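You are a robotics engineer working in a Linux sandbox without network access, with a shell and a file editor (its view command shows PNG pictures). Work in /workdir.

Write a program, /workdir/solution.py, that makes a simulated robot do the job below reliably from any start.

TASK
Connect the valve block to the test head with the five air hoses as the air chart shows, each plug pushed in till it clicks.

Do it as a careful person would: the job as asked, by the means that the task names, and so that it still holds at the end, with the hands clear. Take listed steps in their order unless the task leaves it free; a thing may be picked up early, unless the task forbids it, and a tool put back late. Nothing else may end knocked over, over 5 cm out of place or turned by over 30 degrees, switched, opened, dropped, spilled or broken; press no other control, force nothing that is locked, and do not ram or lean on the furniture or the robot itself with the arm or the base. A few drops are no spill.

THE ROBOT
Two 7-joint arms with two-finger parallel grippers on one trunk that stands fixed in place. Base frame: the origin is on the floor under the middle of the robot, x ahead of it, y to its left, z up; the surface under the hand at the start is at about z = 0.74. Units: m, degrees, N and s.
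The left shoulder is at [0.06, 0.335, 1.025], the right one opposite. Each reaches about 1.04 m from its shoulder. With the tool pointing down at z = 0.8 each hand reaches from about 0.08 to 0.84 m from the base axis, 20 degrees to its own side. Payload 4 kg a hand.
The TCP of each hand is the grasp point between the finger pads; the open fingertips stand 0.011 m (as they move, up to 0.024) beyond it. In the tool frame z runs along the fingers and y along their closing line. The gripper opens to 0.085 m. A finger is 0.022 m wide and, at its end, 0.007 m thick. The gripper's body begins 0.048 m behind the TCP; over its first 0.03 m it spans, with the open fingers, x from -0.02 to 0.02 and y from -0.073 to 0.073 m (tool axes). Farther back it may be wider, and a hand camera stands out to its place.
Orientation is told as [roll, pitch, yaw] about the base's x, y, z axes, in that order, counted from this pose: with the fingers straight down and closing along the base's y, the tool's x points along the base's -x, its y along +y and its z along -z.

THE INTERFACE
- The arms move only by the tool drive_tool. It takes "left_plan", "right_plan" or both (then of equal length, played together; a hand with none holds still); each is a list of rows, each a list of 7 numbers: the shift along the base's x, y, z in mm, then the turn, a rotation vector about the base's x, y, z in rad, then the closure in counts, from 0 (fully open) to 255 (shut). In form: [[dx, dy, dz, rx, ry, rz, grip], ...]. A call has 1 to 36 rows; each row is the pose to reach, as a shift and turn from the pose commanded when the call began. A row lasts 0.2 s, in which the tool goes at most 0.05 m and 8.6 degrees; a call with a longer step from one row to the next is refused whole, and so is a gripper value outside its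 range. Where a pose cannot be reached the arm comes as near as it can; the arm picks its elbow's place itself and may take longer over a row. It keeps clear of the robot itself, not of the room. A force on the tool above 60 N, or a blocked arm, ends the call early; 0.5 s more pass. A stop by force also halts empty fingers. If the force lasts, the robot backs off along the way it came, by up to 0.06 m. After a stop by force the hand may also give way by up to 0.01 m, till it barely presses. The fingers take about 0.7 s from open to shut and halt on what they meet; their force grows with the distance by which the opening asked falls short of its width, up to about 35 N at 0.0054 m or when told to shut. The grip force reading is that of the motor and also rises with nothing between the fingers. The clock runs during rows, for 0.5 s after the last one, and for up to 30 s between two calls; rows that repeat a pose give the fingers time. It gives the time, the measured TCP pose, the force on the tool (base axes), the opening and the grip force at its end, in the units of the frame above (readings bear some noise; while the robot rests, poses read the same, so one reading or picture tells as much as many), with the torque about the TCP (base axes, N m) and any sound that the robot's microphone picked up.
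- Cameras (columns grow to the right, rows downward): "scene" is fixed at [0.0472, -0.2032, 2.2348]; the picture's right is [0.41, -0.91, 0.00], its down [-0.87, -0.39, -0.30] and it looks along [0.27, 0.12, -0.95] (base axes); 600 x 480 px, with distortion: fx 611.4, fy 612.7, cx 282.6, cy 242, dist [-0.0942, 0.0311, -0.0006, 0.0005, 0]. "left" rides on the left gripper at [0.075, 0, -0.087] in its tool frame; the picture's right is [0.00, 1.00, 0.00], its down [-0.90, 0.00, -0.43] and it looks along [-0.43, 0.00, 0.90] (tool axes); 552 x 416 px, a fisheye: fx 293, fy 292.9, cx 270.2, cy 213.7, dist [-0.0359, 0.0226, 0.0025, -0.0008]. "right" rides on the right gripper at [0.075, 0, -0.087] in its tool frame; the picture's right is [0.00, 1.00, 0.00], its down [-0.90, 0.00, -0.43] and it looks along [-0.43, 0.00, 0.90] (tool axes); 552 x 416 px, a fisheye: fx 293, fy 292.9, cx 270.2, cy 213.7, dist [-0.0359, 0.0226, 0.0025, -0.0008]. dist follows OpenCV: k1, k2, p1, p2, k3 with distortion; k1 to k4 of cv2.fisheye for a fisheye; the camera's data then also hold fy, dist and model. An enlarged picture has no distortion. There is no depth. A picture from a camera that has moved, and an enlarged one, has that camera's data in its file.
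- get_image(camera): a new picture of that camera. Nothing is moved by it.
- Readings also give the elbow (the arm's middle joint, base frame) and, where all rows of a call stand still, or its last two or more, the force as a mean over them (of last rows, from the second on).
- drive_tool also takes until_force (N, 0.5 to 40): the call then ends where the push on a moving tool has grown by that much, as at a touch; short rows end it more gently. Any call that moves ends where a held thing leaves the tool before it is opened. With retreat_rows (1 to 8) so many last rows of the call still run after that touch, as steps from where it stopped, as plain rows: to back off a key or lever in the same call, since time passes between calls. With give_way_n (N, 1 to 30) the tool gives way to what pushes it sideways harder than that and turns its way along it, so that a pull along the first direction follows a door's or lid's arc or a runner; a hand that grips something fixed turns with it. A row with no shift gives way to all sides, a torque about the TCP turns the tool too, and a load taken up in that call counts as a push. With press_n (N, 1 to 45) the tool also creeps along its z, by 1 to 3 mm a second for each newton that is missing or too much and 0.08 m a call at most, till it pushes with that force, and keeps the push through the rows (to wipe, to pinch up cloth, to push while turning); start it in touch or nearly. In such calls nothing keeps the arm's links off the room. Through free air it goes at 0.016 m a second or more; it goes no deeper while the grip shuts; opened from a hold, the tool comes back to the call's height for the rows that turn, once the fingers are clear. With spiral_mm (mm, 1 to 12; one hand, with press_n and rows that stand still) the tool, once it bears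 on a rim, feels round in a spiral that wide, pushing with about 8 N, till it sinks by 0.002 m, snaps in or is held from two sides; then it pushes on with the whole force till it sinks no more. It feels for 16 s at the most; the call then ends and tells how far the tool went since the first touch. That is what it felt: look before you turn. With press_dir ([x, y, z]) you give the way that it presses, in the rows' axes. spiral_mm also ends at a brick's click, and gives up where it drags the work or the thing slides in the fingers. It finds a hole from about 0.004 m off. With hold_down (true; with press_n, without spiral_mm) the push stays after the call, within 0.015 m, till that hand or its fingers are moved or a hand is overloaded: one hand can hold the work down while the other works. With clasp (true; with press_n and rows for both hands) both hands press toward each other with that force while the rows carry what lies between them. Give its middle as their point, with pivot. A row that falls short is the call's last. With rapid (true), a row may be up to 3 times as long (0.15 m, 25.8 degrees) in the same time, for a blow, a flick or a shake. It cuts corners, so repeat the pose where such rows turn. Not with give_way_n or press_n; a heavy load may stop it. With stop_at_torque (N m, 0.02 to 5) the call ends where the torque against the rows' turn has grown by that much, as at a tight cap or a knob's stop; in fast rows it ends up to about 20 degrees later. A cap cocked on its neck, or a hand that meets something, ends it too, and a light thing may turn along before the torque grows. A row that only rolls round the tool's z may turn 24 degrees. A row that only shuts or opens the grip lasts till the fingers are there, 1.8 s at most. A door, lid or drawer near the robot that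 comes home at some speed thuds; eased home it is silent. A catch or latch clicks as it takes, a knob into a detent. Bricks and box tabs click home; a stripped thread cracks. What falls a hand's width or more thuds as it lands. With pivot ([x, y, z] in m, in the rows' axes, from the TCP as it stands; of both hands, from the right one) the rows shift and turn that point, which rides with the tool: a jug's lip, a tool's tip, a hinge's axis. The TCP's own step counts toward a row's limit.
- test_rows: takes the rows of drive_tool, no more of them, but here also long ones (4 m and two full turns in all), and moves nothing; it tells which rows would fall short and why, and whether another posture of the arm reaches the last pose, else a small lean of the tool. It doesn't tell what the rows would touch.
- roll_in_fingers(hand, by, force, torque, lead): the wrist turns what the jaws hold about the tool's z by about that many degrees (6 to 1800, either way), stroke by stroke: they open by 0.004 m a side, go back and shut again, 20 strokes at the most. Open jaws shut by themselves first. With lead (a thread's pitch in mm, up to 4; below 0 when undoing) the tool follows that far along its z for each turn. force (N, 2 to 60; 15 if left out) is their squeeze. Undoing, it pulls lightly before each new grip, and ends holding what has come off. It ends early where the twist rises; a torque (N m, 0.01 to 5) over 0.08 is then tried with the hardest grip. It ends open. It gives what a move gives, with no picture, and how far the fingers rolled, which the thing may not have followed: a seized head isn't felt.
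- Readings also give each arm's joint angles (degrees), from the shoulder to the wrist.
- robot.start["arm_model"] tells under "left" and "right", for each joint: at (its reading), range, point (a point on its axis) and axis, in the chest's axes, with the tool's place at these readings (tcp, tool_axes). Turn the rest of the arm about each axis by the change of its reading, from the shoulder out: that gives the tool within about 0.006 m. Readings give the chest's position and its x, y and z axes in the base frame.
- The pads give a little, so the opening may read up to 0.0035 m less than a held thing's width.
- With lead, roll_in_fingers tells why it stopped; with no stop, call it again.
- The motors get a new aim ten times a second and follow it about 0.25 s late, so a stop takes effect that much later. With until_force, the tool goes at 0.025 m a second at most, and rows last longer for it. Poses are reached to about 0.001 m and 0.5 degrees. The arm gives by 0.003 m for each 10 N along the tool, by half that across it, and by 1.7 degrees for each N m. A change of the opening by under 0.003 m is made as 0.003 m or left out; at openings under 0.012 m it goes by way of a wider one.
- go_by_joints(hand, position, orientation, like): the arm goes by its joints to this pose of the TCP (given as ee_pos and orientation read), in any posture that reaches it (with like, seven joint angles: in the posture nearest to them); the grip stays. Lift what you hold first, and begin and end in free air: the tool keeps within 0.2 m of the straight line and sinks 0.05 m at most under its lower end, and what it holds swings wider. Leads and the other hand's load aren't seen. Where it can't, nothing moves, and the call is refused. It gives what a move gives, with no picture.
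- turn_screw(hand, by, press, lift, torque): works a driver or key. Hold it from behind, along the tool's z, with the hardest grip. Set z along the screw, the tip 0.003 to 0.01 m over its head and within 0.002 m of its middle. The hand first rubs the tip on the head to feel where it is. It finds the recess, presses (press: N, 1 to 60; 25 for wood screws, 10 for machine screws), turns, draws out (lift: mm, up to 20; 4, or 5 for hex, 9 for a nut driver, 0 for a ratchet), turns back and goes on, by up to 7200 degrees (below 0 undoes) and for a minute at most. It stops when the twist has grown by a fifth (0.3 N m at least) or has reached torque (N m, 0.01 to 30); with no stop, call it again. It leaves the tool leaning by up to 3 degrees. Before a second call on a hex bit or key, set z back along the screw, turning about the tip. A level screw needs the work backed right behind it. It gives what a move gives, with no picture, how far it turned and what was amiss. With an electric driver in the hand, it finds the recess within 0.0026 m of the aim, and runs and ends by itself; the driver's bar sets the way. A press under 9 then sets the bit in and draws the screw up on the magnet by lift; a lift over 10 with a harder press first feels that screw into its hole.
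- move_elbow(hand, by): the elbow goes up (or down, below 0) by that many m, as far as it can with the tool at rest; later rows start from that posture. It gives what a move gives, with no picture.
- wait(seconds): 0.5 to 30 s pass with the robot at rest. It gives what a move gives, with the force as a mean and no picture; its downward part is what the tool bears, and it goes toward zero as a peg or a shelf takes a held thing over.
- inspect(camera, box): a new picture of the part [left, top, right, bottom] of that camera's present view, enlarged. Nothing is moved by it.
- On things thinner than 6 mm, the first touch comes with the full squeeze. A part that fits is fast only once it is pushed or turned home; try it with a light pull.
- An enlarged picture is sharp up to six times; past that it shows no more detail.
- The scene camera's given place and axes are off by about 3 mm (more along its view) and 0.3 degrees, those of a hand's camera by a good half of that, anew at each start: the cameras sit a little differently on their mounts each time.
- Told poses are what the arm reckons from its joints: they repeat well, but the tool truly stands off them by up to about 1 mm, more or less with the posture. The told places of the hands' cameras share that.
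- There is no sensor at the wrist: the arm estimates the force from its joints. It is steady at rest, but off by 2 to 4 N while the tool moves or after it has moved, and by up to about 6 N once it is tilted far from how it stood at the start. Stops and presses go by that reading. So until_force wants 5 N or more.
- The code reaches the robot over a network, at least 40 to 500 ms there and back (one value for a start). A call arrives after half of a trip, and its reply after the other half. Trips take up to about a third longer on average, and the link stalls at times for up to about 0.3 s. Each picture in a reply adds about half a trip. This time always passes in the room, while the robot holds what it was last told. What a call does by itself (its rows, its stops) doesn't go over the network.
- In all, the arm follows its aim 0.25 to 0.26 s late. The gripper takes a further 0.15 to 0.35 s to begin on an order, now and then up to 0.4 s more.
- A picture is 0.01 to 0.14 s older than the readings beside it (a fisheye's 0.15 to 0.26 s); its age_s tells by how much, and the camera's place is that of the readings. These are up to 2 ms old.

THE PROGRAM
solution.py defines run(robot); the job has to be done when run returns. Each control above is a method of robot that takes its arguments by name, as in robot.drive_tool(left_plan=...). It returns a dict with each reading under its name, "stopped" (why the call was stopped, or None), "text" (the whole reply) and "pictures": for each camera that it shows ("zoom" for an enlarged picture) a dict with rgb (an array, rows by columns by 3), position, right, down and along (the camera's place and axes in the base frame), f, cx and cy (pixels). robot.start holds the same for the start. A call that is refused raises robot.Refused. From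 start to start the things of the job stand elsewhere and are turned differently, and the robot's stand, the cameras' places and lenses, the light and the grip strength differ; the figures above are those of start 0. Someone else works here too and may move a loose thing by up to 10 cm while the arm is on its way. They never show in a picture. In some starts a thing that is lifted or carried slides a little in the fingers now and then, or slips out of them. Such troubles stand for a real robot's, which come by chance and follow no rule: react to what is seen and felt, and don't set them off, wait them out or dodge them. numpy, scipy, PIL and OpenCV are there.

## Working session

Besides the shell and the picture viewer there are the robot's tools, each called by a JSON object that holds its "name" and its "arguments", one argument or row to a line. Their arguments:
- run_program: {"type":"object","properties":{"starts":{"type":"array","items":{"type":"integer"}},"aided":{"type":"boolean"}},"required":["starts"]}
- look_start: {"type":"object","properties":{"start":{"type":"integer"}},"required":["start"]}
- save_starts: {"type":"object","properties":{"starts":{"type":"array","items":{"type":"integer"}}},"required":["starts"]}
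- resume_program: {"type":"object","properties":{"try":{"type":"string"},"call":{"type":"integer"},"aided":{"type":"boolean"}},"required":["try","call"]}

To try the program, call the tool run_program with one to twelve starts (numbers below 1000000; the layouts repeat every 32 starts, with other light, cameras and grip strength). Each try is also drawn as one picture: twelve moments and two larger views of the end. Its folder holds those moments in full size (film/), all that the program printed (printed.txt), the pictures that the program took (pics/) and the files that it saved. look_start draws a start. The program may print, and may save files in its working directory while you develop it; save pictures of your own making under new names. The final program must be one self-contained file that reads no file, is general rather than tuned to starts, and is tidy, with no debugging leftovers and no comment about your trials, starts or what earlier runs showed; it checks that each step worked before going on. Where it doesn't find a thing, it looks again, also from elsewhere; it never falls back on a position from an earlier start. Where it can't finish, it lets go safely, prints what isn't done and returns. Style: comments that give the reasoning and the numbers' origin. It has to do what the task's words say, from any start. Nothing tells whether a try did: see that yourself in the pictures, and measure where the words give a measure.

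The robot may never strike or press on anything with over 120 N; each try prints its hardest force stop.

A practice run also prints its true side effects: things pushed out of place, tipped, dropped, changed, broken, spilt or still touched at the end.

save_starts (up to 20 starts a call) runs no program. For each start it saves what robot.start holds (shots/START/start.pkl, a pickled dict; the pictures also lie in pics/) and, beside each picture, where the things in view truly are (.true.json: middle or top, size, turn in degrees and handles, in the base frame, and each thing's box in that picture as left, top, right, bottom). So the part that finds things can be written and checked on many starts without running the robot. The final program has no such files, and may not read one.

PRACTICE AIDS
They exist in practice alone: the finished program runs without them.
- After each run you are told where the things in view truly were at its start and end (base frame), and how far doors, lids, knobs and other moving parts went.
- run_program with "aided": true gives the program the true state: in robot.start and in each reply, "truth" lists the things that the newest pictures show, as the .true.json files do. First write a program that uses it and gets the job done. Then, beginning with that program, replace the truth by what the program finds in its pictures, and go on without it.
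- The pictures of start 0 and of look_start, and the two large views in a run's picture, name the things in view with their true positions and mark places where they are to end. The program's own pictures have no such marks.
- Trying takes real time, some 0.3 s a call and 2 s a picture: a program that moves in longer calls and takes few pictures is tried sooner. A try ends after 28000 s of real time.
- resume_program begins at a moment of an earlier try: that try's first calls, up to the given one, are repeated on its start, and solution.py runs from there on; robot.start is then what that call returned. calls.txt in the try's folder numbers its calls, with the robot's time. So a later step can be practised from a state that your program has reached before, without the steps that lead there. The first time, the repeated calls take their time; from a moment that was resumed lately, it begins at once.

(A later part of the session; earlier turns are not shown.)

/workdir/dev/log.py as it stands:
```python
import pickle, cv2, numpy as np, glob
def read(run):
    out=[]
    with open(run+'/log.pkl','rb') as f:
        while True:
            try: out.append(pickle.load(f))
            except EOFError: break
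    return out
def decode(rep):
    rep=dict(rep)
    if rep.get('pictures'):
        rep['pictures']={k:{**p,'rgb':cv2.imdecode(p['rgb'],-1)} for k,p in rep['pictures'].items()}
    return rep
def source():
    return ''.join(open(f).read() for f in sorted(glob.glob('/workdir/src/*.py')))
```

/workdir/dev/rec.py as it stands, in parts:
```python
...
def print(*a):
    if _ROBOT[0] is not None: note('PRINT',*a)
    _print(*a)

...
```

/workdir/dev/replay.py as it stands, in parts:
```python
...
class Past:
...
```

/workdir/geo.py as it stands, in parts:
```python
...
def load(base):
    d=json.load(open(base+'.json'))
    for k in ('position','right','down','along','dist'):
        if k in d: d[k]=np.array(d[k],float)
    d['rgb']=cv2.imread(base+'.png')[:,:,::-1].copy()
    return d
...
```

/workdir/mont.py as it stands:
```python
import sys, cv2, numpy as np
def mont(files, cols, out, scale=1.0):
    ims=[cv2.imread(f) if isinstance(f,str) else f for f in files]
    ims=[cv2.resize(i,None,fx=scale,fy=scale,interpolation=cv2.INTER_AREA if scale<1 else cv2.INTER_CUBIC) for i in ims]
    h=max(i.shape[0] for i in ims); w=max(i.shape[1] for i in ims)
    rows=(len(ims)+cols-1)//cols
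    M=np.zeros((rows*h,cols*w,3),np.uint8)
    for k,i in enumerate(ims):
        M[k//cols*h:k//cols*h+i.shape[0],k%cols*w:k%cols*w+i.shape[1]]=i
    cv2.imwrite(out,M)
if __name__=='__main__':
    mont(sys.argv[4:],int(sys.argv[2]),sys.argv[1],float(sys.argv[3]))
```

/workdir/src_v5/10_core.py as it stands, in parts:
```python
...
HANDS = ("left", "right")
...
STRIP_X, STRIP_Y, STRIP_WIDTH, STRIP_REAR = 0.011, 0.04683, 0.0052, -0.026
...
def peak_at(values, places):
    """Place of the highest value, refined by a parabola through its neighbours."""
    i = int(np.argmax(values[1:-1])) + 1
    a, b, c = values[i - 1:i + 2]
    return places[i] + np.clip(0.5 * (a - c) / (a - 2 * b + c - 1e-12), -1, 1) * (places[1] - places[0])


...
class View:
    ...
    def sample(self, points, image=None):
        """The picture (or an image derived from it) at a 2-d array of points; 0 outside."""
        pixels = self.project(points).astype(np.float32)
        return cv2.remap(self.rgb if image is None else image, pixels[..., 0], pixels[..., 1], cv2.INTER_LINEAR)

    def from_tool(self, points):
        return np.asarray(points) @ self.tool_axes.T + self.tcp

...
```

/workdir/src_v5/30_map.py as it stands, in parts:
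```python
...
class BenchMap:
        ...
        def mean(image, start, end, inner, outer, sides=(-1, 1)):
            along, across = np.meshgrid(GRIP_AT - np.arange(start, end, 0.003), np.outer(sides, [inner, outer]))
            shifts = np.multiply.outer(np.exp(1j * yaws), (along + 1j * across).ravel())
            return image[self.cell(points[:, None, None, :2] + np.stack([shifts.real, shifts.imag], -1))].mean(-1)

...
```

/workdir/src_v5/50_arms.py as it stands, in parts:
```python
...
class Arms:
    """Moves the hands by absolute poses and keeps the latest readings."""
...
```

View /workdir/view/m.png

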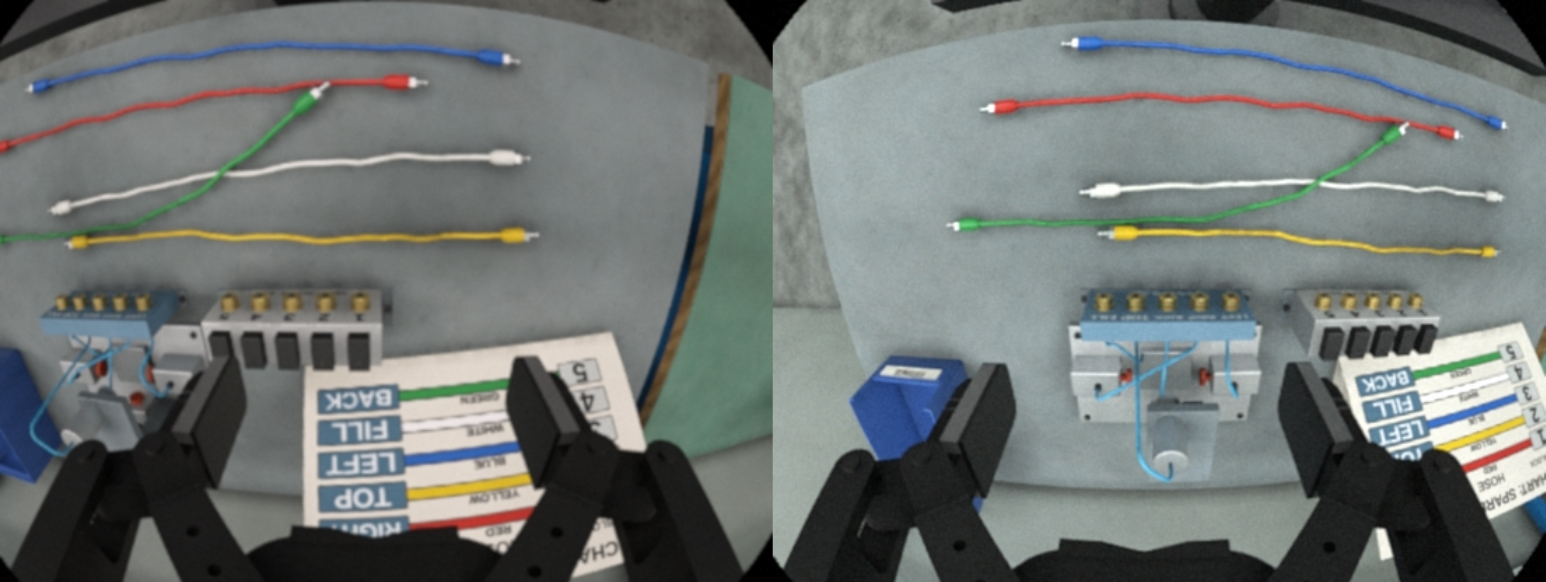

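```bash
cd /workdir && cat src/10_core.py && cat t31.py
```

```text
from collections import Counter, defaultdict, namedtuple
from itertools import permutations

import cv2
import numpy as np
from scipy import ndimage, optimize, sparse
from scipy.sparse import csgraph
from scipy.spatial.transform import Rotation

HANDS = ("left", "right")
SIDE = {"left": 1.0, "right": -1.0}
UP = np.array([0.0, 0.0, 1.0])

# ---- The robot (m), from its description unless said otherwise ----
BENCH_Z = 0.74                                  # first guess; the ports' height refines it
TOOL_DOWN = np.diag([-1.0, 1.0, -1.0])          # tool axes at orientation [0, 0, 0]
MOUNT = np.array([0.075, 0.0, -0.087])          # hand camera in the tool frame
FINGERTIP = 0.0237                              # beyond the TCP when nearly shut
OPEN, SHUT = 0, 255
SHOULDER = np.array([0.06, 0.335, 1.025])       # the left one
WRIST = 0.31                                    # behind the TCP
NEAREST = 0.242                                 # the folded elbow keeps the wrist 0.234 from the shoulder
# The grey side strip of an open finger pad, measured in the hand cameras' pictures:
# its plane (tool x), the y of its middle, its width and the z of its rear end.
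STRIP_X, STRIP_Y, STRIP_WIDTH, STRIP_REAR = 0.011, 0.04683, 0.0052, -0.026

# ---- The parts (m), measured in close pictures ----
PORT_PITCH = 0.036
PORT_HEIGHT = 0.052                             # bore above the bench
COUPLER_LENGTH, COUPLER_RADIUS = 0.018, 0.011
# Along a plug from its tip: steel nipple, steel hex, coloured sleeve, its taper.
NIPPLE_END, HEX_END, SLEEVE_END, PLUG_END = 0.0128, 0.020, 0.040, 0.0464
NIPPLE_RADIUS, SLEEVE_RADIUS, TAPER_RADIUS, HOSE_RADIUS = 0.0036, 0.0078, 0.0047, 0.003
CHAMFER = 0.0011                                # of the nipple's tip
HOSE_LENGTH = 0.527                             # between the plugs
# The pads (22 mm wide) grip the sleeve alone: on the hex's corners a plug swivels and jams.
GRIP_AT = 0.0335
# Hue of each hose (degrees) once the bench's own colour is divided out; white has none.
HUES = {"red": 0.0, "yellow": 44.0, "green": 123.0, "blue": 219.0}
COLOURS = (*HUES, "white")
# Boxes round each fixture: inward from, inward to, half width, height (from the middle port).
VALVE_BLOCK = [(COUPLER_LENGTH, 0.074, 0.098, 0.108), (COUPLER_LENGTH - 0.004, 0.06, 0.116, 0.008)]
TEST_HEAD = [(COUPLER_LENGTH, 0.042, 0.098, 0.095), (COUPLER_LENGTH - 0.004, 0.05, 0.116, 0.008),
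             (0.05, 0.235, 0.128, 0.02), (0.055, 0.235, 0.118, 0.1), (0.06, 0.235, 0.06, 0.225)]


def unit(v):
    return v / (np.linalg.norm(v, axis=-1, keepdims=True) + 1e-12)


def heading(yaw, pitch=0.0):
    """Unit vector at this yaw and this rise above the level (rad)."""
    return np.array([np.cos(yaw) * np.cos(pitch), np.sin(yaw) * np.cos(pitch), np.sin(pitch)])


def ramp(value, low, high):
    return np.clip((value - low) / (high - low), 0.0, 1.0)


def peak_at(values, places):
    """Place of the highest value, refined by a parabola through its neighbours."""
    i = int(np.argmax(values[1:-1])) + 1
    a, b, c = values[i - 1:i + 2]
    return places[i] + np.clip(0.5 * (a - c) / (a - 2 * b + c - 1e-12), -1, 1) * (places[1] - places[0])


def counts(opening):
    """Gripper value for an opening: 85 mm over 255 counts, linear within 0.3 mm."""
    return int(round(255 * (1 - opening / 0.085)))


# ======================================================================== cameras

class View:
    """A hand camera's picture with its geometry and the pose of the tool that took it."""

    # Camera axes (right, down, along) in the tool frame: it leans by 25.48 degrees.
    LEAN = np.radians(25.48)
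    IN_TOOL = np.array([[0, 1, 0], [-np.cos(LEAN), 0, -np.sin(LEAN)], [-np.sin(LEAN), 0, np.cos(LEAN)]])

    def __init__(self, picture, offset=np.zeros(3), mount=MOUNT, balance=np.ones(3)):
        self.rgb = np.asarray(picture["rgb"], np.float32)
        self.balance = balance                          # the grey bench's tint in this camera
        u, _, vt = np.linalg.svd(np.array([picture[k] for k in ("right", "down", "along")], float))
        self.axes = u @ vt
        self.tool_axes = self.axes.T @ self.IN_TOOL
        self.tcp = np.asarray(picture["position"], float) - self.tool_axes @ MOUNT - offset
        self.position = self.tcp + self.tool_axes @ mount
        self.focal = np.array([picture["f"], picture.get("fy", picture["f"])])
        self.centre = np.array([picture["cx"], picture["cy"]])
        self.fisheye = np.asarray(picture["dist"]) if picture.get("model") == "fisheye" else None

    def _bend(self, angle):
        return np.polyval(np.r_[self.fisheye[::-1], 1.0], angle * angle)

    def project(self, points):
        c = (np.asarray(points) - self.position) @ self.axes.T
        if self.fisheye is None:
            return c[..., :2] / np.maximum(c[..., 2:], 1e-6) * self.focal + self.centre
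        radius = np.hypot(c[..., 0], c[..., 1]) + 1e-12
        angle = np.arctan2(radius, c[..., 2])
        return c[..., :2] * (angle * self._bend(angle) / radius)[..., None] * self.focal + self.centre

    def rays(self, pixels):
        """Unit rays (base frame) through pixels of an enlarged picture."""
        flat = (np.asarray(pixels, float) - self.centre) / self.focal
        return unit(np.concatenate([flat, np.ones_like(flat[..., :1])], -1)) @ self.axes

    def sample(self, points, image=None):
        """The picture (or an image derived from it) at a 2-d array of points; 0 outside."""
        pixels = self.project(points).astype(np.float32)
        return cv2.remap(self.rgb if image is None else image, pixels[..., 0], pixels[..., 1], cv2.INTER_LINEAR)

    def from_tool(self, points):
        return np.asarray(points) @ self.tool_axes.T + self.tcp

    def to_tool(self, points):
        return (np.asarray(points) - self.tcp) @ self.tool_axes


def measure_mount(view):
    """The camera's true place in the tool frame, from a picture of the open fingers.

    The picture is laid on the plane of the pads' grey side strips. A camera that sits
    nearer to that plane than told shows them further apart; the other two errors shift them.
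    """
    ys, zs = np.arange(0.036, 0.058, 0.0001), np.arange(-0.036, -0.004, 0.0001)
    width = int(round(STRIP_WIDTH / 0.0001))
    middles, rears = [], []
    for side in (-1, 1):
        z, y = np.meshgrid(zs, side * ys, indexing="ij")
        grey = view.sample(view.from_tool(np.stack([np.full_like(y, STRIP_X), y, z], -1))).mean(2)
        slope = ndimage.gaussian_filter1d(grey[zs > -0.019].mean(0), 3, order=1)
        rise, fall = slope[:-width], -slope[width:]
        middle = peak_at(np.minimum(rise, fall) + 0.5 * (rise + fall), ys) + STRIP_WIDTH / 2
        along = ndimage.gaussian_filter1d(grey[:, abs(ys - middle) < 0.0017].mean(1), 4, order=1)
        middles.append(side * middle)
        rears.append(peak_at(along[zs < -0.018], zs))
    scale = (middles[1] - middles[0]) / (2 * STRIP_Y)
    mount = np.array([STRIP_X + (MOUNT[0] - STRIP_X) / scale, -np.mean(middles) / scale,
                      STRIP_REAR - (np.mean(rears) - MOUNT[2]) / scale])
    plausible = abs(rears[0] - rears[1]) < 0.002 and np.linalg.norm(mount - MOUNT) < 0.009
    return mount if plausible else None
exec(open('dev/replay.py').read())
import pickle
out=[]
for d in sorted(glob.glob('runs/0*')):
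    c=d+'/startpics.pkl'
    if not os.path.exists(c):
        if not os.path.exists(d+'/log.pkl'): continue
        r=pickle.load(open(d+'/log.pkl','rb'))[2]
        pickle.dump(r,open(c,'wb'))
    r=pickle.load(open(c,'rb'))
    if r.get('time',0)>0 or 'left' not in r.get('pictures',{}): continue
    r=decode(r); R=type('R',(),{})(); R.start=r; a=Arms(R)
    ms=[measure_mount(a.view(h,r['pictures'][h])) for h in HANDS]
    out+= [1000*(m-MOUNT) for m in ms if m is not None]
    if any(m is None or np.abs(m-MOUNT).max()>0.0035 for m in ms): print(d,[None if m is None else (1000*(m-MOUNT)).round(1) for m in ms])
out=np.array(out); print(len(out),out.mean(0),out.std(0))
r=decode(pickle.load(open('runs/034_start77/startpics.pkl','rb')))
cv2.imwrite('view/m.png',cv2.resize(np.hstack([r['pictures'][h]['rgb'][...,::-1] for h in HANDS]),None,fx=1.4,fy=1.4))
```

```bash
cd /workdir && cat src/60_job.py
```

```text
# ======================================================================== the job

class Job:
    # A posture from which each wrist has its full outward turn, with the elbows up and out.
    POSTURE = {"left": [5, 20, -32, 80, 10, 82, 143], "right": [-35, 26, -68, 85, 24, 85, 147]}
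    TRAVEL = 0.15               # TCP above the bench: the fingertips clear the valves by 18 mm
    CARRY = 0.11                # with a plug: they clear the seated ones by 26 mm
    MOST_PITCH = np.radians(11)     # leaning further over a port, the gripper would touch the fixture
    CLEAR = 0.2                 # a held plug's fit scores 0.3 to 0.5 where its tip shows, else below 0.15
    MAX_ROUNDS = 60

    def __init__(self, robot):
        self.arms = Arms(robot)
        self.rows, self.middle, self.chart = None, None, None
        self.floor = {hand: BENCH_Z for hand in HANDS}  # as each arm reckons it
        self.seated = set()                             # (hand, port) of the plugs that have clicked
        self.checked = False                            # whether all ten were then seen to be home
        self.carried = {}                               # hand: the poses it went through with a plug
        self.attempts, self.pressed = Counter(), Counter()
        self.tried = defaultdict(list)                  # colour: where its hose was gripped to be moved
        self.shifts = 0                                 # since the last hose was connected
        self.blind = 0                                  # surveys in a row that showed no loose hose
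        self.reached_for = set()                        # hoses that were tried in vain as they lie among loops

    # ---- finding the fixtures and reading the chart ----

    def unwind(self):
        """Brings an arm that has wound itself up back into the known posture, well above the work."""
        arms = self.arms
        wound = [hand for hand in HANDS
                 if np.abs(np.subtract(arms.reading[hand + "_joint angles"], self.POSTURE[hand])).max() > 70]
        homes = {hand: Pose([0.42, SIDE[hand] * 0.24 - 0.06, 1.14]) for hand in HANDS}
        for hand in wound:
            note("unwind", hand, arms.reading[hand + "_joint angles"])
            try:
                arms.move({side: [home] for side, home in homes.items()})
            except Setback:
                # A wound arm may run into a joint's end on the way; it need only be clear of the work.
                if arms.pose(hand).position[2] < BENCH_Z + 0.28:
                    raise
            arms.call("go_by_joints", hand=hand, position=homes[hand].position.tolist(),
                      orientation=[0, 0, 0], like=self.POSTURE[hand])
        return bool(wound)

    def calibrate(self):
        """Measures where each hand's camera truly sits, and its colour cast."""
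        arms = self.arms
        for hand in HANDS:
            view = arms.view(hand, arms.robot.start["pictures"][hand])
            mount = measure_mount(view)
            if mount is None:
                mount = measure_mount(arms.look(hand))
            arms.mount[hand] = MOUNT if mount is None else mount
            tint = np.median(view.rgb[60:200, 150:400], (0, 1))     # mostly bench, above the fingers
            arms.balance[hand] = tint / tint.mean()

    def find_fixtures(self):
        """Rough places of the two rows of ports; each hand serves the one on its side."""
        found = []
        for x, spread, pitch in ((0.44, 0.17, -15), (0.5, 0.25, -20), (0.36, 0.12, -25), (0.56, 0.33, -10)):
            self.arms.move({hand: [Pose([x, SIDE[hand] * spread - 0.06, 1.1], 0, np.radians(pitch))] for hand in HANDS})
            found += [f for hand in HANDS for f in find_rows(self.arms.look(hand)) if f[0] > 0.15]
            rows = [row for _, row in sorted(found, key=lambda f: -f[0])]
            others = [row for row in rows if abs(row.middle[1] - rows[0].middle[1]) > 5 * PORT_PITCH]
            if others:
                return dict(zip(HANDS, sorted([rows[0], others[0]], key=lambda row: -row.middle[1])))
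        raise Setback("the valve block and the test head were not both found")

    def measure_ports(self, rough):
        """Each hand measures its row from close by, so that its arm's own errors cancel.

        Returns the lettering at the ports. The tool leans back to keep the fingers out of the way.
        """
        arms = self.arms
        views, rows = {hand: [] for hand in HANDS}, {}
        for back, aside, up, pitch in ((0.05, 0, 0.098, -35), (0.03, 0, 0.083, -10), (0.07, 0.02, 0.09, -30),
                                       (0.04, -0.02, 0.1, -20)):
            arms.move({hand: [Pose(row.middle - back * row.inward + aside * row.leftward + up * UP, row.yaw,
                                   np.radians(pitch))] for hand, row in rough.items()})
            for hand, row in rough.items():
                if rows.get(hand) is None:
                    views[hand].append(arms.look_at(hand, row.middle + 0.009 * row.inward + 0.012 * UP, (140, 60)))
                    rows[hand] = fit_row(row, views[hand])
            if None not in rows.values():
                break
        else:
            raise Setback("the ports could not be measured")
        for hand, row in rows.items():
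            face = views[hand][0].sample((row.ports[:4] + row.ports[1:])[None] / 2 + COUPLER_LENGTH * row.inward)
            row.boxes = TEST_HEAD if np.median(face[..., 2] / face[..., 0]) > 1.35 else VALVE_BLOCK    # the head is blue
        self.rows = rows
        self.middle = np.mean([row.middle for row in rows.values()], 0)
        self.floor = {hand: row.middle[2] - PORT_HEIGHT for hand, row in rows.items()}
        return {hand: port_labels(rows[hand], views[hand][0]) for hand in HANDS}

    def find_chart(self, labels):
        """Looks for the chart behind the fixtures, from several places if need be."""
        arms = self.arms
        self.go_to_survey()
        for hand, aside, up in (("left", 0.26, 0.36), ("left", 0.16, 0.42), ("left", 0.38, 0.36),
                                ("right", -0.2, 0.38), ("left", 0.26, 0.46), ("right", -0.36, 0.38)):
            place = [self.middle[0] - 0.07, self.middle[1] + aside, self.floor[hand] + up]
            arms.move({hand: [Pose(place, 0, np.radians(-40))]})
            bars = find_bars(arms.look(hand))
            if bars is not None:
                low, high = np.vstack(bars).min(0), np.vstack(bars).max(0)
                # The labels stand out by half a bar's length on each side.
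                self.chart = read_chart(arms.enlarge(hand, (low + high) / 2, 1.1 * (high - low).max()), labels)
                if self.chart:
                    return
        raise Setback("the air chart could not be read")

    # ---- surveying ----

    def height(self, hand, above):
        return self.floor[hand] + above

    def rise(self, hands=HANDS):
        """Takes these hands straight up to where they can travel."""
        poses = {hand: self.arms.pose(hand) for hand in hands}
        low = {hand: [pose.at_height(self.height(hand, self.TRAVEL))] for hand, pose in poses.items()
               if pose.position[2] < self.height(hand, self.TRAVEL - 0.005)}
        if low:
            self.arms.move(low)

    def go_to_survey(self, shift=(0.0, 0.0)):
        """From here the two cameras see the bench from its front edge to the ports."""
        self.rise()
        self.arms.grip = {hand: OPEN for hand in HANDS}
        paths = {hand: [Pose([self.middle[0] - 0.15 + shift[0], self.middle[1] + SIDE[hand] * (0.23 + shift[1]),
                              self.height(hand, 0.3)])] for hand in HANDS}
        self.arms.move(paths)
        if self.unwind():
            self.arms.move(paths)

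    def survey(self):
        """The present Layout; where a plug doesn't show, more pictures are taken from elsewhere."""
        views = []
        for shift in ((0.0, 0.0), (0.07, -0.12), (-0.05, 0.14)):
            self.go_to_survey(shift)
            views += [self.arms.look(hand) for hand in HANDS]
            bench = BenchMap(views, self.rows, self.middle[2] - PORT_HEIGHT, self.seated, self.connected())
            layout = Layout(bench, self.rows, self.chart, self.seated)
            if not layout.unseen and all(None not in plugs.values() for plugs in layout.plugs.values()):
                break
        return layout

    # ---- gripping ----

    def grip_pose(self, hand, point, yaw, opening):
        """The pose that grips what lies at this point, with the fingertips just off the bench."""
        foot = point * [1, 1, 0] + self.height(hand, 0.0) * UP
        lean = least_lean(hand, foot, yaw) or 0.0
        # A hose is so thin that the fingertips must all but touch the bench.
        gap = max(0.0015 if opening == GRIP_OPENING else 0.0002, (opening / 2 + FINGER_THICKNESS) * abs(lean))
        axis = Pose(foot + SLEEVE_RADIUS * UP, self.arms.wrist_yaw(hand, yaw), 0.0, lean)
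        return axis.backed(FINGERTIP + gap - SLEEVE_RADIUS)

    def approach(self, poses):
        """Takes the working hands to these poses from above, and an idle one out of their way."""
        paths = {}
        for hand in HANDS:
            idle = Pose([self.middle[0] - 0.17, self.middle[1] + SIDE[hand] * 0.45, self.height(hand, 0.3)])
            goal = poses.get(hand, idle)
            paths[hand] = [goal.at_height(max(goal.position[2], self.height(hand, self.TRAVEL + 0.05))), goal]
        self.arms.move(paths)

    def look_at_plugs(self, colour, plugs):
        """Measures each plug from where the hand will come, so that its height doesn't matter.

        Returns the plugs, and the ways in for those that have connected hoses above them.
        """
        poses = {}
        for hand, plug in plugs.items():
            pose = self.grip_pose(hand, plug.point, plug.yaw, GRIP_OPENING).backed(0.125).moved(MOUNT[0] * plug.axis)
            while fixture_gap(self.rows, self.seated, placed(GRIPPER, pose.position - FINGERTIP * UP, plug.yaw)).min() < 0.012:
                pose = pose.backed(0.02)
            poses[hand] = pose
        self.approach(poses)
        found, ways = {}, {}
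        for hand, plug in plugs.items():
            guess = Plug([*plug.point[:2], self.height(hand, SLEEVE_RADIUS)], plug.yaw)
            view = self.arms.look_at(hand, guess.at(0.027), 60)
            found[hand] = fit_lying_plug([view], colour, guess)
            way = way_in(view, found[hand], self.connected(), self.rows, self.seated)
            note("lying", colour, hand, 1000 * (found[hand].point - guess.point), found[hand].score, None if way is None else 1000 * way)
            if way is not None:
                ways[hand] = way
            if found[hand].score < (0.3 if hand in ways else 0.6):
                raise Setback(f"the {colour} plug no longer lies where it was seen")
        return found, ways

    def take(self, colour, poses, opening, ways=None):
        """Lowers the hands into these poses and shuts them. Returns the poses they grip in."""
        arms, on_plug, ways = self.arms, opening == GRIP_OPENING, ways or {}
        arms.grip.update({hand: SHUT if hand in ways else counts(opening) for hand in poses})
        paths, in_a_heap = {}, []
        for hand, pose in poses.items():
            entry = pose.moved(ways.get(hand, 0.0))
            above = entry.backed(self.height(hand, self.TRAVEL) - pose.position[2])
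            paths[hand] = [above.at_height(max(arms.pose(hand).position[2], above.position[2])), above,
                           entry.backed(0.06 if hand in ways else 0.025)]
        arms.move(paths, step=0.025)
        for hand, pose in poses.items():
            if hand in ways:
                # Just above the plug the fingers are below the hanging hoses, and push those aside.
                arms.move({hand: [pose.moved(ways[hand]).backed(0.017), pose.backed(0.017)]}, step=0.005, until_force=10)
                arms.set_grip({hand: counts(opening)})
            try:
                arms.move({hand: [pose]}, step=0.005, until_force=10)
            except Setback:
                # Fingers that stand on one or two other hoses still reach what lies on top of those.
                short = arms.pose(hand).position[2] - pose.position[2]
                if short > 0.015:
                    raise
                if short > 0.002:
                    in_a_heap.append(hand)
                    arms.move({hand: [arms.pose(hand).moved(0.001 * UP)]})
        arms.set_grip({hand: SHUT for hand in poses})
        low, high = (0.0135, 0.0172) if on_plug else (0.0015, 0.008)
        for hand in poses:
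            if not low < arms.width(hand) < high:
                raise Setback(f"the {hand} fingers shut on {1000 * arms.width(hand):.1f} mm")
        for hand in in_a_heap:
            if not on_plug and held_colour(arms.look_at(hand, arms.pose(hand).position - 0.015 * UP, 75)) != colour:
                raise Setback(f"the {hand} fingers shut on another hose than the {colour} one")
        return {hand: arms.pose(hand) for hand in poses}

    def let_go(self, hands):
        """Opens just enough to clear a sleeve and not the neighbours, and rises."""
        self.arms.set_grip({hand: counts(GRIP_OPENING) for hand in hands})
        for hand in hands:
            self.carried.pop(hand, None)
        self.rise(hands)

    def carry(self, paths):
        """Moves what is held, gently enough to stop before a caught hose unlatches a plug (11 N)."""
        try:
            self.arms.move(paths, step=0.02, until_force=8)
        except Setback:
            for hand, path in paths.items():
                now = self.arms.pose(hand).position
                self.carried[hand] += path[:int(np.argmin([np.linalg.norm(p.position - now) for p in path]))]
            raise
        for hand, path in paths.items():
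            self.carried[hand] += path

    def free_hands(self):
        """After a setback: lays down what is held, back along the way it came, and rises."""
        held = {hand: path[::-1] for hand, path in self.carried.items() if self.arms.width(hand) > 0.0015}
        try:
            if len(held) < 2:
                self.let_go([hand for hand in HANDS if hand not in held])
            if held:
                legs = max(len(path) for path in held.values())
                self.arms.move({hand: path[:1] * (legs - len(path)) + path for hand, path in held.items()},
                               step=0.02, until_force=12)
        finally:
            if held:
                self.let_go(list(held))

    # ---- moving a plug aside, and connecting a hose ----

    def shift(self, shift):
        """Moves a hose a little, lifted over its neighbours, so that the plugs can be gripped cleanly."""
        grip, hand = shift.grip, shift.grip.hand
        self.shifts += 1
        self.reached_for.discard(shift.colour)
        self.tried[shift.colour].append(flat(grip.point))
        pose = self.grip_pose(hand, grip.point, grip.yaw, grip.opening)
        self.approach({hand: pose.backed(0.125)})
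        start = self.take(shift.colour, {hand: pose}, grip.opening)[hand]
        goal = Pose(start.position + shift.move, *(start.angles + [shift.turn, 0, 0]))
        # It is laid down from a hose's thickness up, in case another one lies there.
        self.carried[hand] = [start.moved(0.004 * UP)]
        self.carry({hand: [start.moved(shift.lift * UP), goal.moved(shift.lift * UP)]})
        del self.carried[hand]
        self.arms.move({hand: [goal.moved(0.005 * UP)]}, until_force=8)
        self.let_go([hand])

    def connect(self, colour, plugs, headroom):
        """Picks up the hose's loose plugs, one in each hand, and plugs them in."""
        plugs, ways = self.look_at_plugs(colour, plugs)
        starts = self.take(colour, {hand: self.grip_pose(hand, plug.point, plug.yaw, GRIP_OPENING)
                                    for hand, plug in plugs.items()}, GRIP_OPENING, ways)
        self.reached_for.discard(colour)
        ports = {hand: self.port(colour, hand) for hand in HANDS}
        paths, holds = {}, {}
        for hand, start in starts.items():
            row = self.rows[hand]
            holds[hand] = Plug([0, 0, max(self.height(hand, SLEEVE_RADIUS) - start.position[2], -0.019)], 0.0)
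            ready = Pose(ports[hand] - 0.075 * row.inward, row.yaw).at_height(self.height(hand, self.CARRY))
            if hand == "right":                         # it waits its turn clear of the left hand
                ready.position[1] = min(ready.position[1], ports["left"][1] - 0.185)
            # A slack hose would bow out on the bench and sweep its neighbours along. So it is lifted
            # almost taut, and its plugs come together only as fast as a level arc needs for their turn.
            lifted = start.moved(headroom * UP - 0.006 * heading(start.angles[0]))
            bends = [Pose(lifted.toward(ready, way).position, *lifted.toward(ready, turn).angles)
                     for way, turn in ((0.04, 0.3), (0.2, 0.6), (0.5, 0.9))]
            for pose in bends:
                pose.position[0] = min(pose.position[0], ready.position[0] - 0.02)
            self.carried[hand] = [start.moved(0.004 * UP)]
            paths[hand] = [lifted, bends[0], *(pose.at_height(ready.position[2]) for pose in bends[1:]), ready]
        self.carry(paths)
        for hand in starts:
            self.insert(colour, hand, holds[hand])
            self.let_go([hand])
            for path in self.carried.values():
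                # Should the second plug have to be laid down again, it is now on a tether.
                for pose in path:
                    pose.position[1] = np.clip(pose.position[1], *(ports[hand][1] + np.array([-0.42, 0.42])))
                self.arms.move({hand: [self.arms.pose(hand).moved([-0.02, 0.08 * SIDE[hand], 0.03])]})

    def port(self, colour, hand):
        return self.rows[hand].ports[self.chart[colour][hand]]

    def insert(self, colour, hand, hold):
        """Pushes the held plug home. 'hold' is its place from the TCP with the tool upright at yaw 0."""
        arms, row, port = self.arms, self.rows[hand], self.port(colour, hand)

        def stand_off(above):
            # The push will tip the tool forward by 1.7 degrees; the hose's weight tips the plug back.
            tip = Pose(port - 0.015 * row.inward + above * UP, row.yaw, min(hold.pitch - np.radians(0.7), self.MOST_PITCH))
            return tip.moved(-tip.rotation.apply(hold.at(0.0)))

        # A plug latches at about 20 N and begins to slide in the fingers at about 30.
        for force in (25, 28, 30):
            for _ in range(2):
                # From here the camera sees the steel nipple against the brass coupler.
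                pose = stand_off(0.024)
                arms.move({hand: [pose.at_height(max(arms.pose(hand).position[2], pose.position[2])), pose]}, step=0.025)
                hold = self.measure_hold(colour, hand, hold)
                if hold.score > self.CLEAR:
                    break
            # Rocking makes up for 8 degrees; 9 mm further back the fingers would meet the coupler first.
            askew = hold.pitch > self.MOST_PITCH + np.radians(8) or hold.point[0] < -0.008
            # A plug that doesn't show clearly most likely hangs far askew; every third attempt goes by feel.
            if askew or (hold.score <= self.CLEAR and self.attempts[colour] % 3):
                raise Setback(f"the {colour} plug has shifted too far in the {hand} hand")
            arms.move({hand: [stand_off(0.0)]}, step=0.015)
            if self.push_home(colour, hand, hold, force):
                return
            arms.move({hand: [arms.pose(hand).moved(-0.025 * row.inward)]}, step=0.01)
        raise Setback(f"the {colour} plug didn't click in")

    def push_home(self, colour, hand, hold, force):
        """Feels for the bore and pushes until the latch clicks; tells whether it did."""
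        arms, row, port = self.arms, self.rows[hand], self.port(colour, hand)
        clicks = arms.clicks

        def tip():
            pose = arms.pose(hand)
            return pose.position + pose.rotation.apply(hold.at(0.0))

        def press(turn, shares, **options):
            rows = [[0, 0, 0, *np.radians(share * turn).tolist(), SHUT] for share in shares]
            arms.call("drive_tool", **{hand + "_plan": rows}, press_n=force, press_dir=row.inward.tolist(),
                      pivot=(tip() - 0.004 * row.inward - arms.pose(hand).position).tolist(), **options)
            note("press", colour, hand, 1000 * row.local(tip() - port + row.middle), np.degrees(arms.pose(hand).angles), arms.clicks - clicks, str(arms.reading["stopped"])[-60:-50], true_hold(colour, arms.pose(hand)))

        press(np.zeros(3), [0, 0, 0], spiral_mm=6)
        # A nipple that is cocked by over 2 degrees jams half way in; rocking it under the push frees it.
        for pitch, yaw in ((-3, 0), (-3, 0), (6, 0), (3, 0), (-4, 3), (0, -6)):
            if arms.clicks > clicks or not 0.003 < (tip() - port) @ row.inward < 0.018 or arms.width(hand) < 0.012:
                break
            press(pitch * row.leftward + yaw * UP, [0, 0, 0, 1 / 3, 2 / 3, 1, 1, 1])
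        arms.relax(hand)
        if arms.clicks > clicks:
            self.seated.add((hand, self.chart[colour][hand]))
            self.carried.pop(hand, None)
        return arms.clicks > clicks

    def measure_hold(self, colour, hand, hold):
        """How the plug now lies in the fingers: its hose tilts it, and it may have slid."""
        pose = self.arms.pose(hand)
        if self.arms.width(hand) < 0.012:
            raise Setback(f"the {colour} plug slipped out of the {hand} hand")
        guess = Plug(pose.position + pose.rotation.apply(hold.point), pose.angles[0], hold.pitch - pose.angles[1])
        plug = fit_held_plug(self.arms.look_at(hand, guess.at(0.025), 75), colour, guess)
        note("hold", colour, hand, 1000 * pose.rotation.inv().apply(plug.at(0.023) - pose.position), np.degrees(plug.pitch + pose.angles[1]), plug.score, true_hold(colour, pose))
        # The pads keep it centred and straight from side to side. Its tilt counts only if the tip was seen.
        return Plug(pose.rotation.inv().apply(plug.point - pose.position) * [1, 0, 1], 0.0,
                    plug.pitch + pose.angles[1] if plug.score > self.CLEAR else hold.pitch, plug.score)

    # ---- checking ----

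    def check_seats(self):
        """Looks at all ten plugs, since a tug on a hose can unlatch one without a sound.

        One that stands out is pushed home again; one that has gone counts as loose.
        """
        arms = self.arms
        unsure, found = [(colour, hand) for colour in COLOURS for hand in HANDS], {}
        for back, aside in ((0.01, 0.0), (0.03, 0.04), (0.03, -0.04)):
            arms.grip = {hand: OPEN for hand in HANDS}
            self.approach({hand: Pose(row.middle - back * row.inward + aside * row.leftward, row.yaw)
                           .at_height(self.height(hand, self.TRAVEL)) for hand, row in self.rows.items()})
            for colour, hand in list(unsure):
                row = self.rows[hand]
                home = Plug(self.port(colour, hand) - (GRIP_AT - NIPPLE_END) * row.inward, row.yaw)
                plug = fit_seated_plug(arms.look_at(hand, home.at(0.03), 50), colour, home)
                note("seat", colour, hand, 1000 * (plug.point - home.point), plug.score)
                if plug.score > 0.5:
                    unsure.remove((colour, hand))
                    found[colour, hand] = plug, (plug.point - home.point) @ row.inward
            if not unsure:
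                break
        # The plugs of a row share most of their error; one by one they scatter by 0.5 mm.
        proud = []
        for (colour, hand), (plug, depth) in found.items():
            usual = np.median([other for (_, side), (_, other) in found.items() if side == hand])
            if depth < max(usual - 0.0014, -0.002) - 0.0005 * self.pressed[colour, hand]:
                proud.append((colour, hand, plug))
        self.seated -= {(hand, self.chart[colour][hand]) for colour, hand in unsure}
        self.checked = not unsure and not proud
        for colour, hand, plug in proud:
            self.pressed[colour, hand] += 1
            hold = Plug([0, 0, -0.0175], 0.0)
            pose = Pose(plug.point - hold.point, self.rows[hand].yaw)
            self.approach({hand: pose.at_height(self.height(hand, self.TRAVEL))})
            self.take(colour, {hand: pose}, GRIP_OPENING)
            self.push_home(colour, hand, hold, 28)
            self.let_go([hand])

    # ---- the whole ----

    def missing(self):
        return [(colour, hand) for colour, ports in self.chart.items() for hand in HANDS
                if (hand, ports[hand]) not in self.seated]

    def connected(self):
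        return [colour for colour in COLOURS if colour not in dict(self.missing())]

    def work_round(self):
        """Surveys the bench, then connects a hose or first moves one out of harm's way."""
        layout = self.survey()
        self.blind = 0 if layout.hoses else self.blind + 1
        if self.blind:
            raise Setback(f"no {layout.unseen[0]} hose is to be seen")
        # A plug that has got among the loops goes first, before more of them are laid over it.
        caught = [colour for colour in layout.loose if colour not in self.reached_for
                  and layout.can_take(colour, among_loops=True) and not layout.can_take(colour)]
        if caught:
            colour, shift = caught[0], None
            self.reached_for.add(colour)
        else:
            colour = layout.next_hose(self.attempts)
            # While no hose can be taken the moves grow bolder; while one can, each must promise more.
            shift = layout.best_shift(self.tried, 1.0 if colour else 0.8 ** self.shifts)
        note("round", colour, caught, layout.troubles(layout.costs).min(), shift, layout=layout, shift=shift)
        if shift and (colour is None or shift.gain > 0.2 + 0.06 * self.shifts):
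            self.shift(shift)
        elif colour:
            self.attempts[colour] += 1
            self.connect(colour, layout.plugs[colour], layout.headroom(colour))
            self.shifts = 0
        else:
            self.reached_for.clear()
            raise Setback("none of the loose hoses can be gripped")

    def do(self):
        """Works in rounds; each begins with free hands and a fresh look."""
        tidy = True
        for _ in range(self.MAX_ROUNDS):
            try:
                if not tidy:
                    self.free_hands()
                    tidy = True
                if not self.chart:
                    self.rise()
                    self.unwind()
                    self.calibrate()
                    self.find_chart(self.measure_ports(self.find_fixtures()))
                elif self.missing() and self.blind < 3:
                    self.work_round()
                elif not self.missing() and not self.checked:
                    self.check_seats()
                else:
                    break
            except Setback as trouble:
                print("Trying again:", trouble)
                tidy = False
        try:
            if not tidy:
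                self.free_hands()
            if self.rows:
                self.go_to_survey()
        except Setback as trouble:
            print("The hands could not be drawn clear:", trouble)


def run(robot):
    job = Job(robot)
    job.do()
    if job.checked:
        print("All five hoses are connected as the chart shows.")
    elif not job.chart:
        print("Not done: the ports and the chart could not be made out; no hose is connected.")
    elif job.missing():
        print("Not done:", ", ".join(f"the {colour} hose's {hand} plug" for colour, hand in job.missing()))
    else:
        print("Not done: all plugs clicked, but not all were then seen to be home.")
```

```bash
cd /workdir && cat dev/replay.py && cat > t32.py <<'EOF'
exec(open('dev/replay.py').read())
import pickle
r=decode(pickle.load(open('runs/034_start77/startpics.pkl','rb')))
R=type('R',(),{})(); R.start=r; a=Arms(R)
ims=[]
for h in HANDS:
    view=a.view(h,r['pictures'][h])
    ys, zs = np.arange(0.026, 0.068, 0.0001), np.arange(-0.046, 0.014, 0.0001)
    for side in (-1,1):
        z, y = np.meshgrid(zs, side * ys, indexing="ij")
        im=view.sample(view.from_tool(np.stack([np.full_like(y, STRIP_X), y, z], -1)))
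        im=np.ascontiguousarray(im.clip(0,255).astype(np.uint8))
        cv2.rectangle(im,(100,100),(320,420),(255,0,0),1)
        cv2.line(im,(100,280),(320,280),(0,255,0),1)
        ims.append(im)
    ys, zs = np.arange(0.036, 0.058, 0.0001), np.arange(-0.036, -0.004, 0.0001)
    width = int(round(STRIP_WIDTH / 0.0001))
    for side in (-1, 1):
        z, y = np.meshgrid(zs, side * ys, indexing="ij")
        grey = view.sample(view.from_tool(np.stack([np.full_like(y, STRIP_X), y, z], -1))).mean(2)
        slope = ndimage.gaussian_filter1d(grey[zs > -0.019].mean(0), 3, order=1)
        rise, fall = slope[:-width], -slope[width:]
        middle = peak_at(np.minimum(rise, fall) + 0.5 * (rise + fall), ys) + STRIP_WIDTH / 2
        along = ndimage.gaussian_filter1d(grey[:, abs(ys - middle) < 0.0017].mean(1), 4, order=1)
        print(h,side,middle,peak_at(along[zs < -0.018], zs))
cv2.imwrite('view/m.png',np.hstack(ims)[...,::-1])
p=Past('runs/034_start77')
print(p.job.arms.mount)
EOF
python t32.py
```

```text
import sys,glob,os,pickle; sys.path.insert(0,'/workdir/dev'); sys.path.insert(0,'/workdir')
from log import *
from mont import mont
def note(*a,**k): pass
def true_hold(*a): return ''
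exec(source())
np.set_printoptions(precision=3,suppress=True,linewidth=200)
class Replay:
    class Refused(Exception): pass
    def __init__(s,L): s.L=L; s.i=0; s.start=decode(L[0][2])
    def __getattr__(s,name):
        def g(**kw):
            s.i+=1; n,_,r,_=s.L[s.i]; assert n==name,(s.i,n,name); return decode(r)
        return g
CHART={'red':{'left':0,'right':1},'yellow':{'left':1,'right':3},'blue':{'left':2,'right':0},'white':{'left':3,'right':4},'green':{'left':4,'right':2}}
class Past:
    def __init__(s,d):
        s.d=d; s.L=read(d); r=Replay(s.L)
        if 'left' not in r.start['pictures'] or 'right' not in r.start['pictures']: r.start['pictures']={h:decode(s.L[k+1][2])['pictures'][h] for k,h in enumerate(HANDS)}
        s.job=job=Job(r); c=d+'/setup.pkl'
        if os.path.exists(c):
            job.arms.mount,job.arms.balance,rows=pickle.load(open(c,'rb'))
            job.rows={h:Row(m,y) for h,(m,y) in rows.items()}; job.rows['left'].boxes=VALVE_BLOCK; job.rows['right'].boxes=TEST_HEAD
            job.middle=np.mean([row.middle for row in job.rows.values()],0); job.floor={h:row.middle[2]-PORT_HEIGHT for h,row in job.rows.items()}
        else:
            job.rise(); job.unwind(); job.calibrate(); job.measure_ports(job.find_fixtures())
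            pickle.dump((job.arms.mount,job.arms.balance,{h:(w.middle,w.yaw) for h,w in job.rows.items()}),open(c,'wb'))
        job.chart=CHART
        s.surveys=[int(f[-7:-4]) for f in sorted(glob.glob(d+'/map_*.png'))]
    def view(s,i):
        n,kw,r,_=s.L[i]; return s.job.arms.view(kw['camera'],list(decode(r)['pictures'].values())[0])
    def seated(s,i):
        out=set()
        for l in s.L[max(0,i-2):i+1]:
            for t in l[2].get('truth',[]):
                if t['name'].endswith('plug'):
                    c=t['name'].split()[0]
                    for h in HANDS:
                        if np.linalg.norm(s.job.port(c,h)-[0.01,0,0]-t['centre'])<0.008: out.add((h,CHART[c][h]))
        return out
    def layout(s,i=None):
        i=i or s.surveys[0]; job=s.job; job.seated=s.seated(i)
        idx=[i-1,i]
        while s.L[idx[0]-2][0]=='get_image' and s.L[idx[0]-3][0]=='get_image': idx=[idx[0]-3,idx[0]-2]+idx
        connected=[c for c in COLOURS if c not in dict(job.missing())]
        return Layout(BenchMap([s.view(k) for k in idx],job.rows,job.middle[2]-PORT_HEIGHT,job.seated,connected),job.rows,CHART,job.seated)
RUNS={k:'runs/017_start%d'%k for k in (0,2,12,13,14,15,16,17,18,19)}
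RUNS.update({k:'runs/015_start%d'%k for k in range(6,12)}); RUNS.update({k:'runs/014_start%d'%k for k in (3,4,5)})
PAL={'red':(0,0,255),'yellow':(0,220,255),'green':(0,200,0),'blue':(255,120,0),'white':(255,255,255)}
def render(Y,txt=''):
    M=Y.bench; im=np.zeros(M.seen.shape+(3,),np.float32); im[M.seen]=70; im[M.clutter]=(90,0,90)
    for c in COLOURS: im=im*(1-M.maps[c][...,None])+M.maps[c][...,None]*np.array(PAL[c])
    return im.astype(np.uint8)
def px(Y,p): c=Y.bench.cell(p); return (int(c[1]),int(c[0]))
def finish(im,txt):
    im=im[::-1,::-1][35:290,50:-50].copy(); cv2.putText(im,txt,(5,20),0,0.6,(255,255,0),1); return im
left -1 0.04659278835877798 -0.02462421060651508
left 1 0.044810049010068354 -0.024462407684325838
right -1 0.04670708522945665 -0.027960224312543636
right 1 0.052538759237528244 -0.024191077798604625
{'left': array([ 0.077,  0.001, -0.09 ]), 'right': array([ 0.075,  0.   , -0.087])}
```

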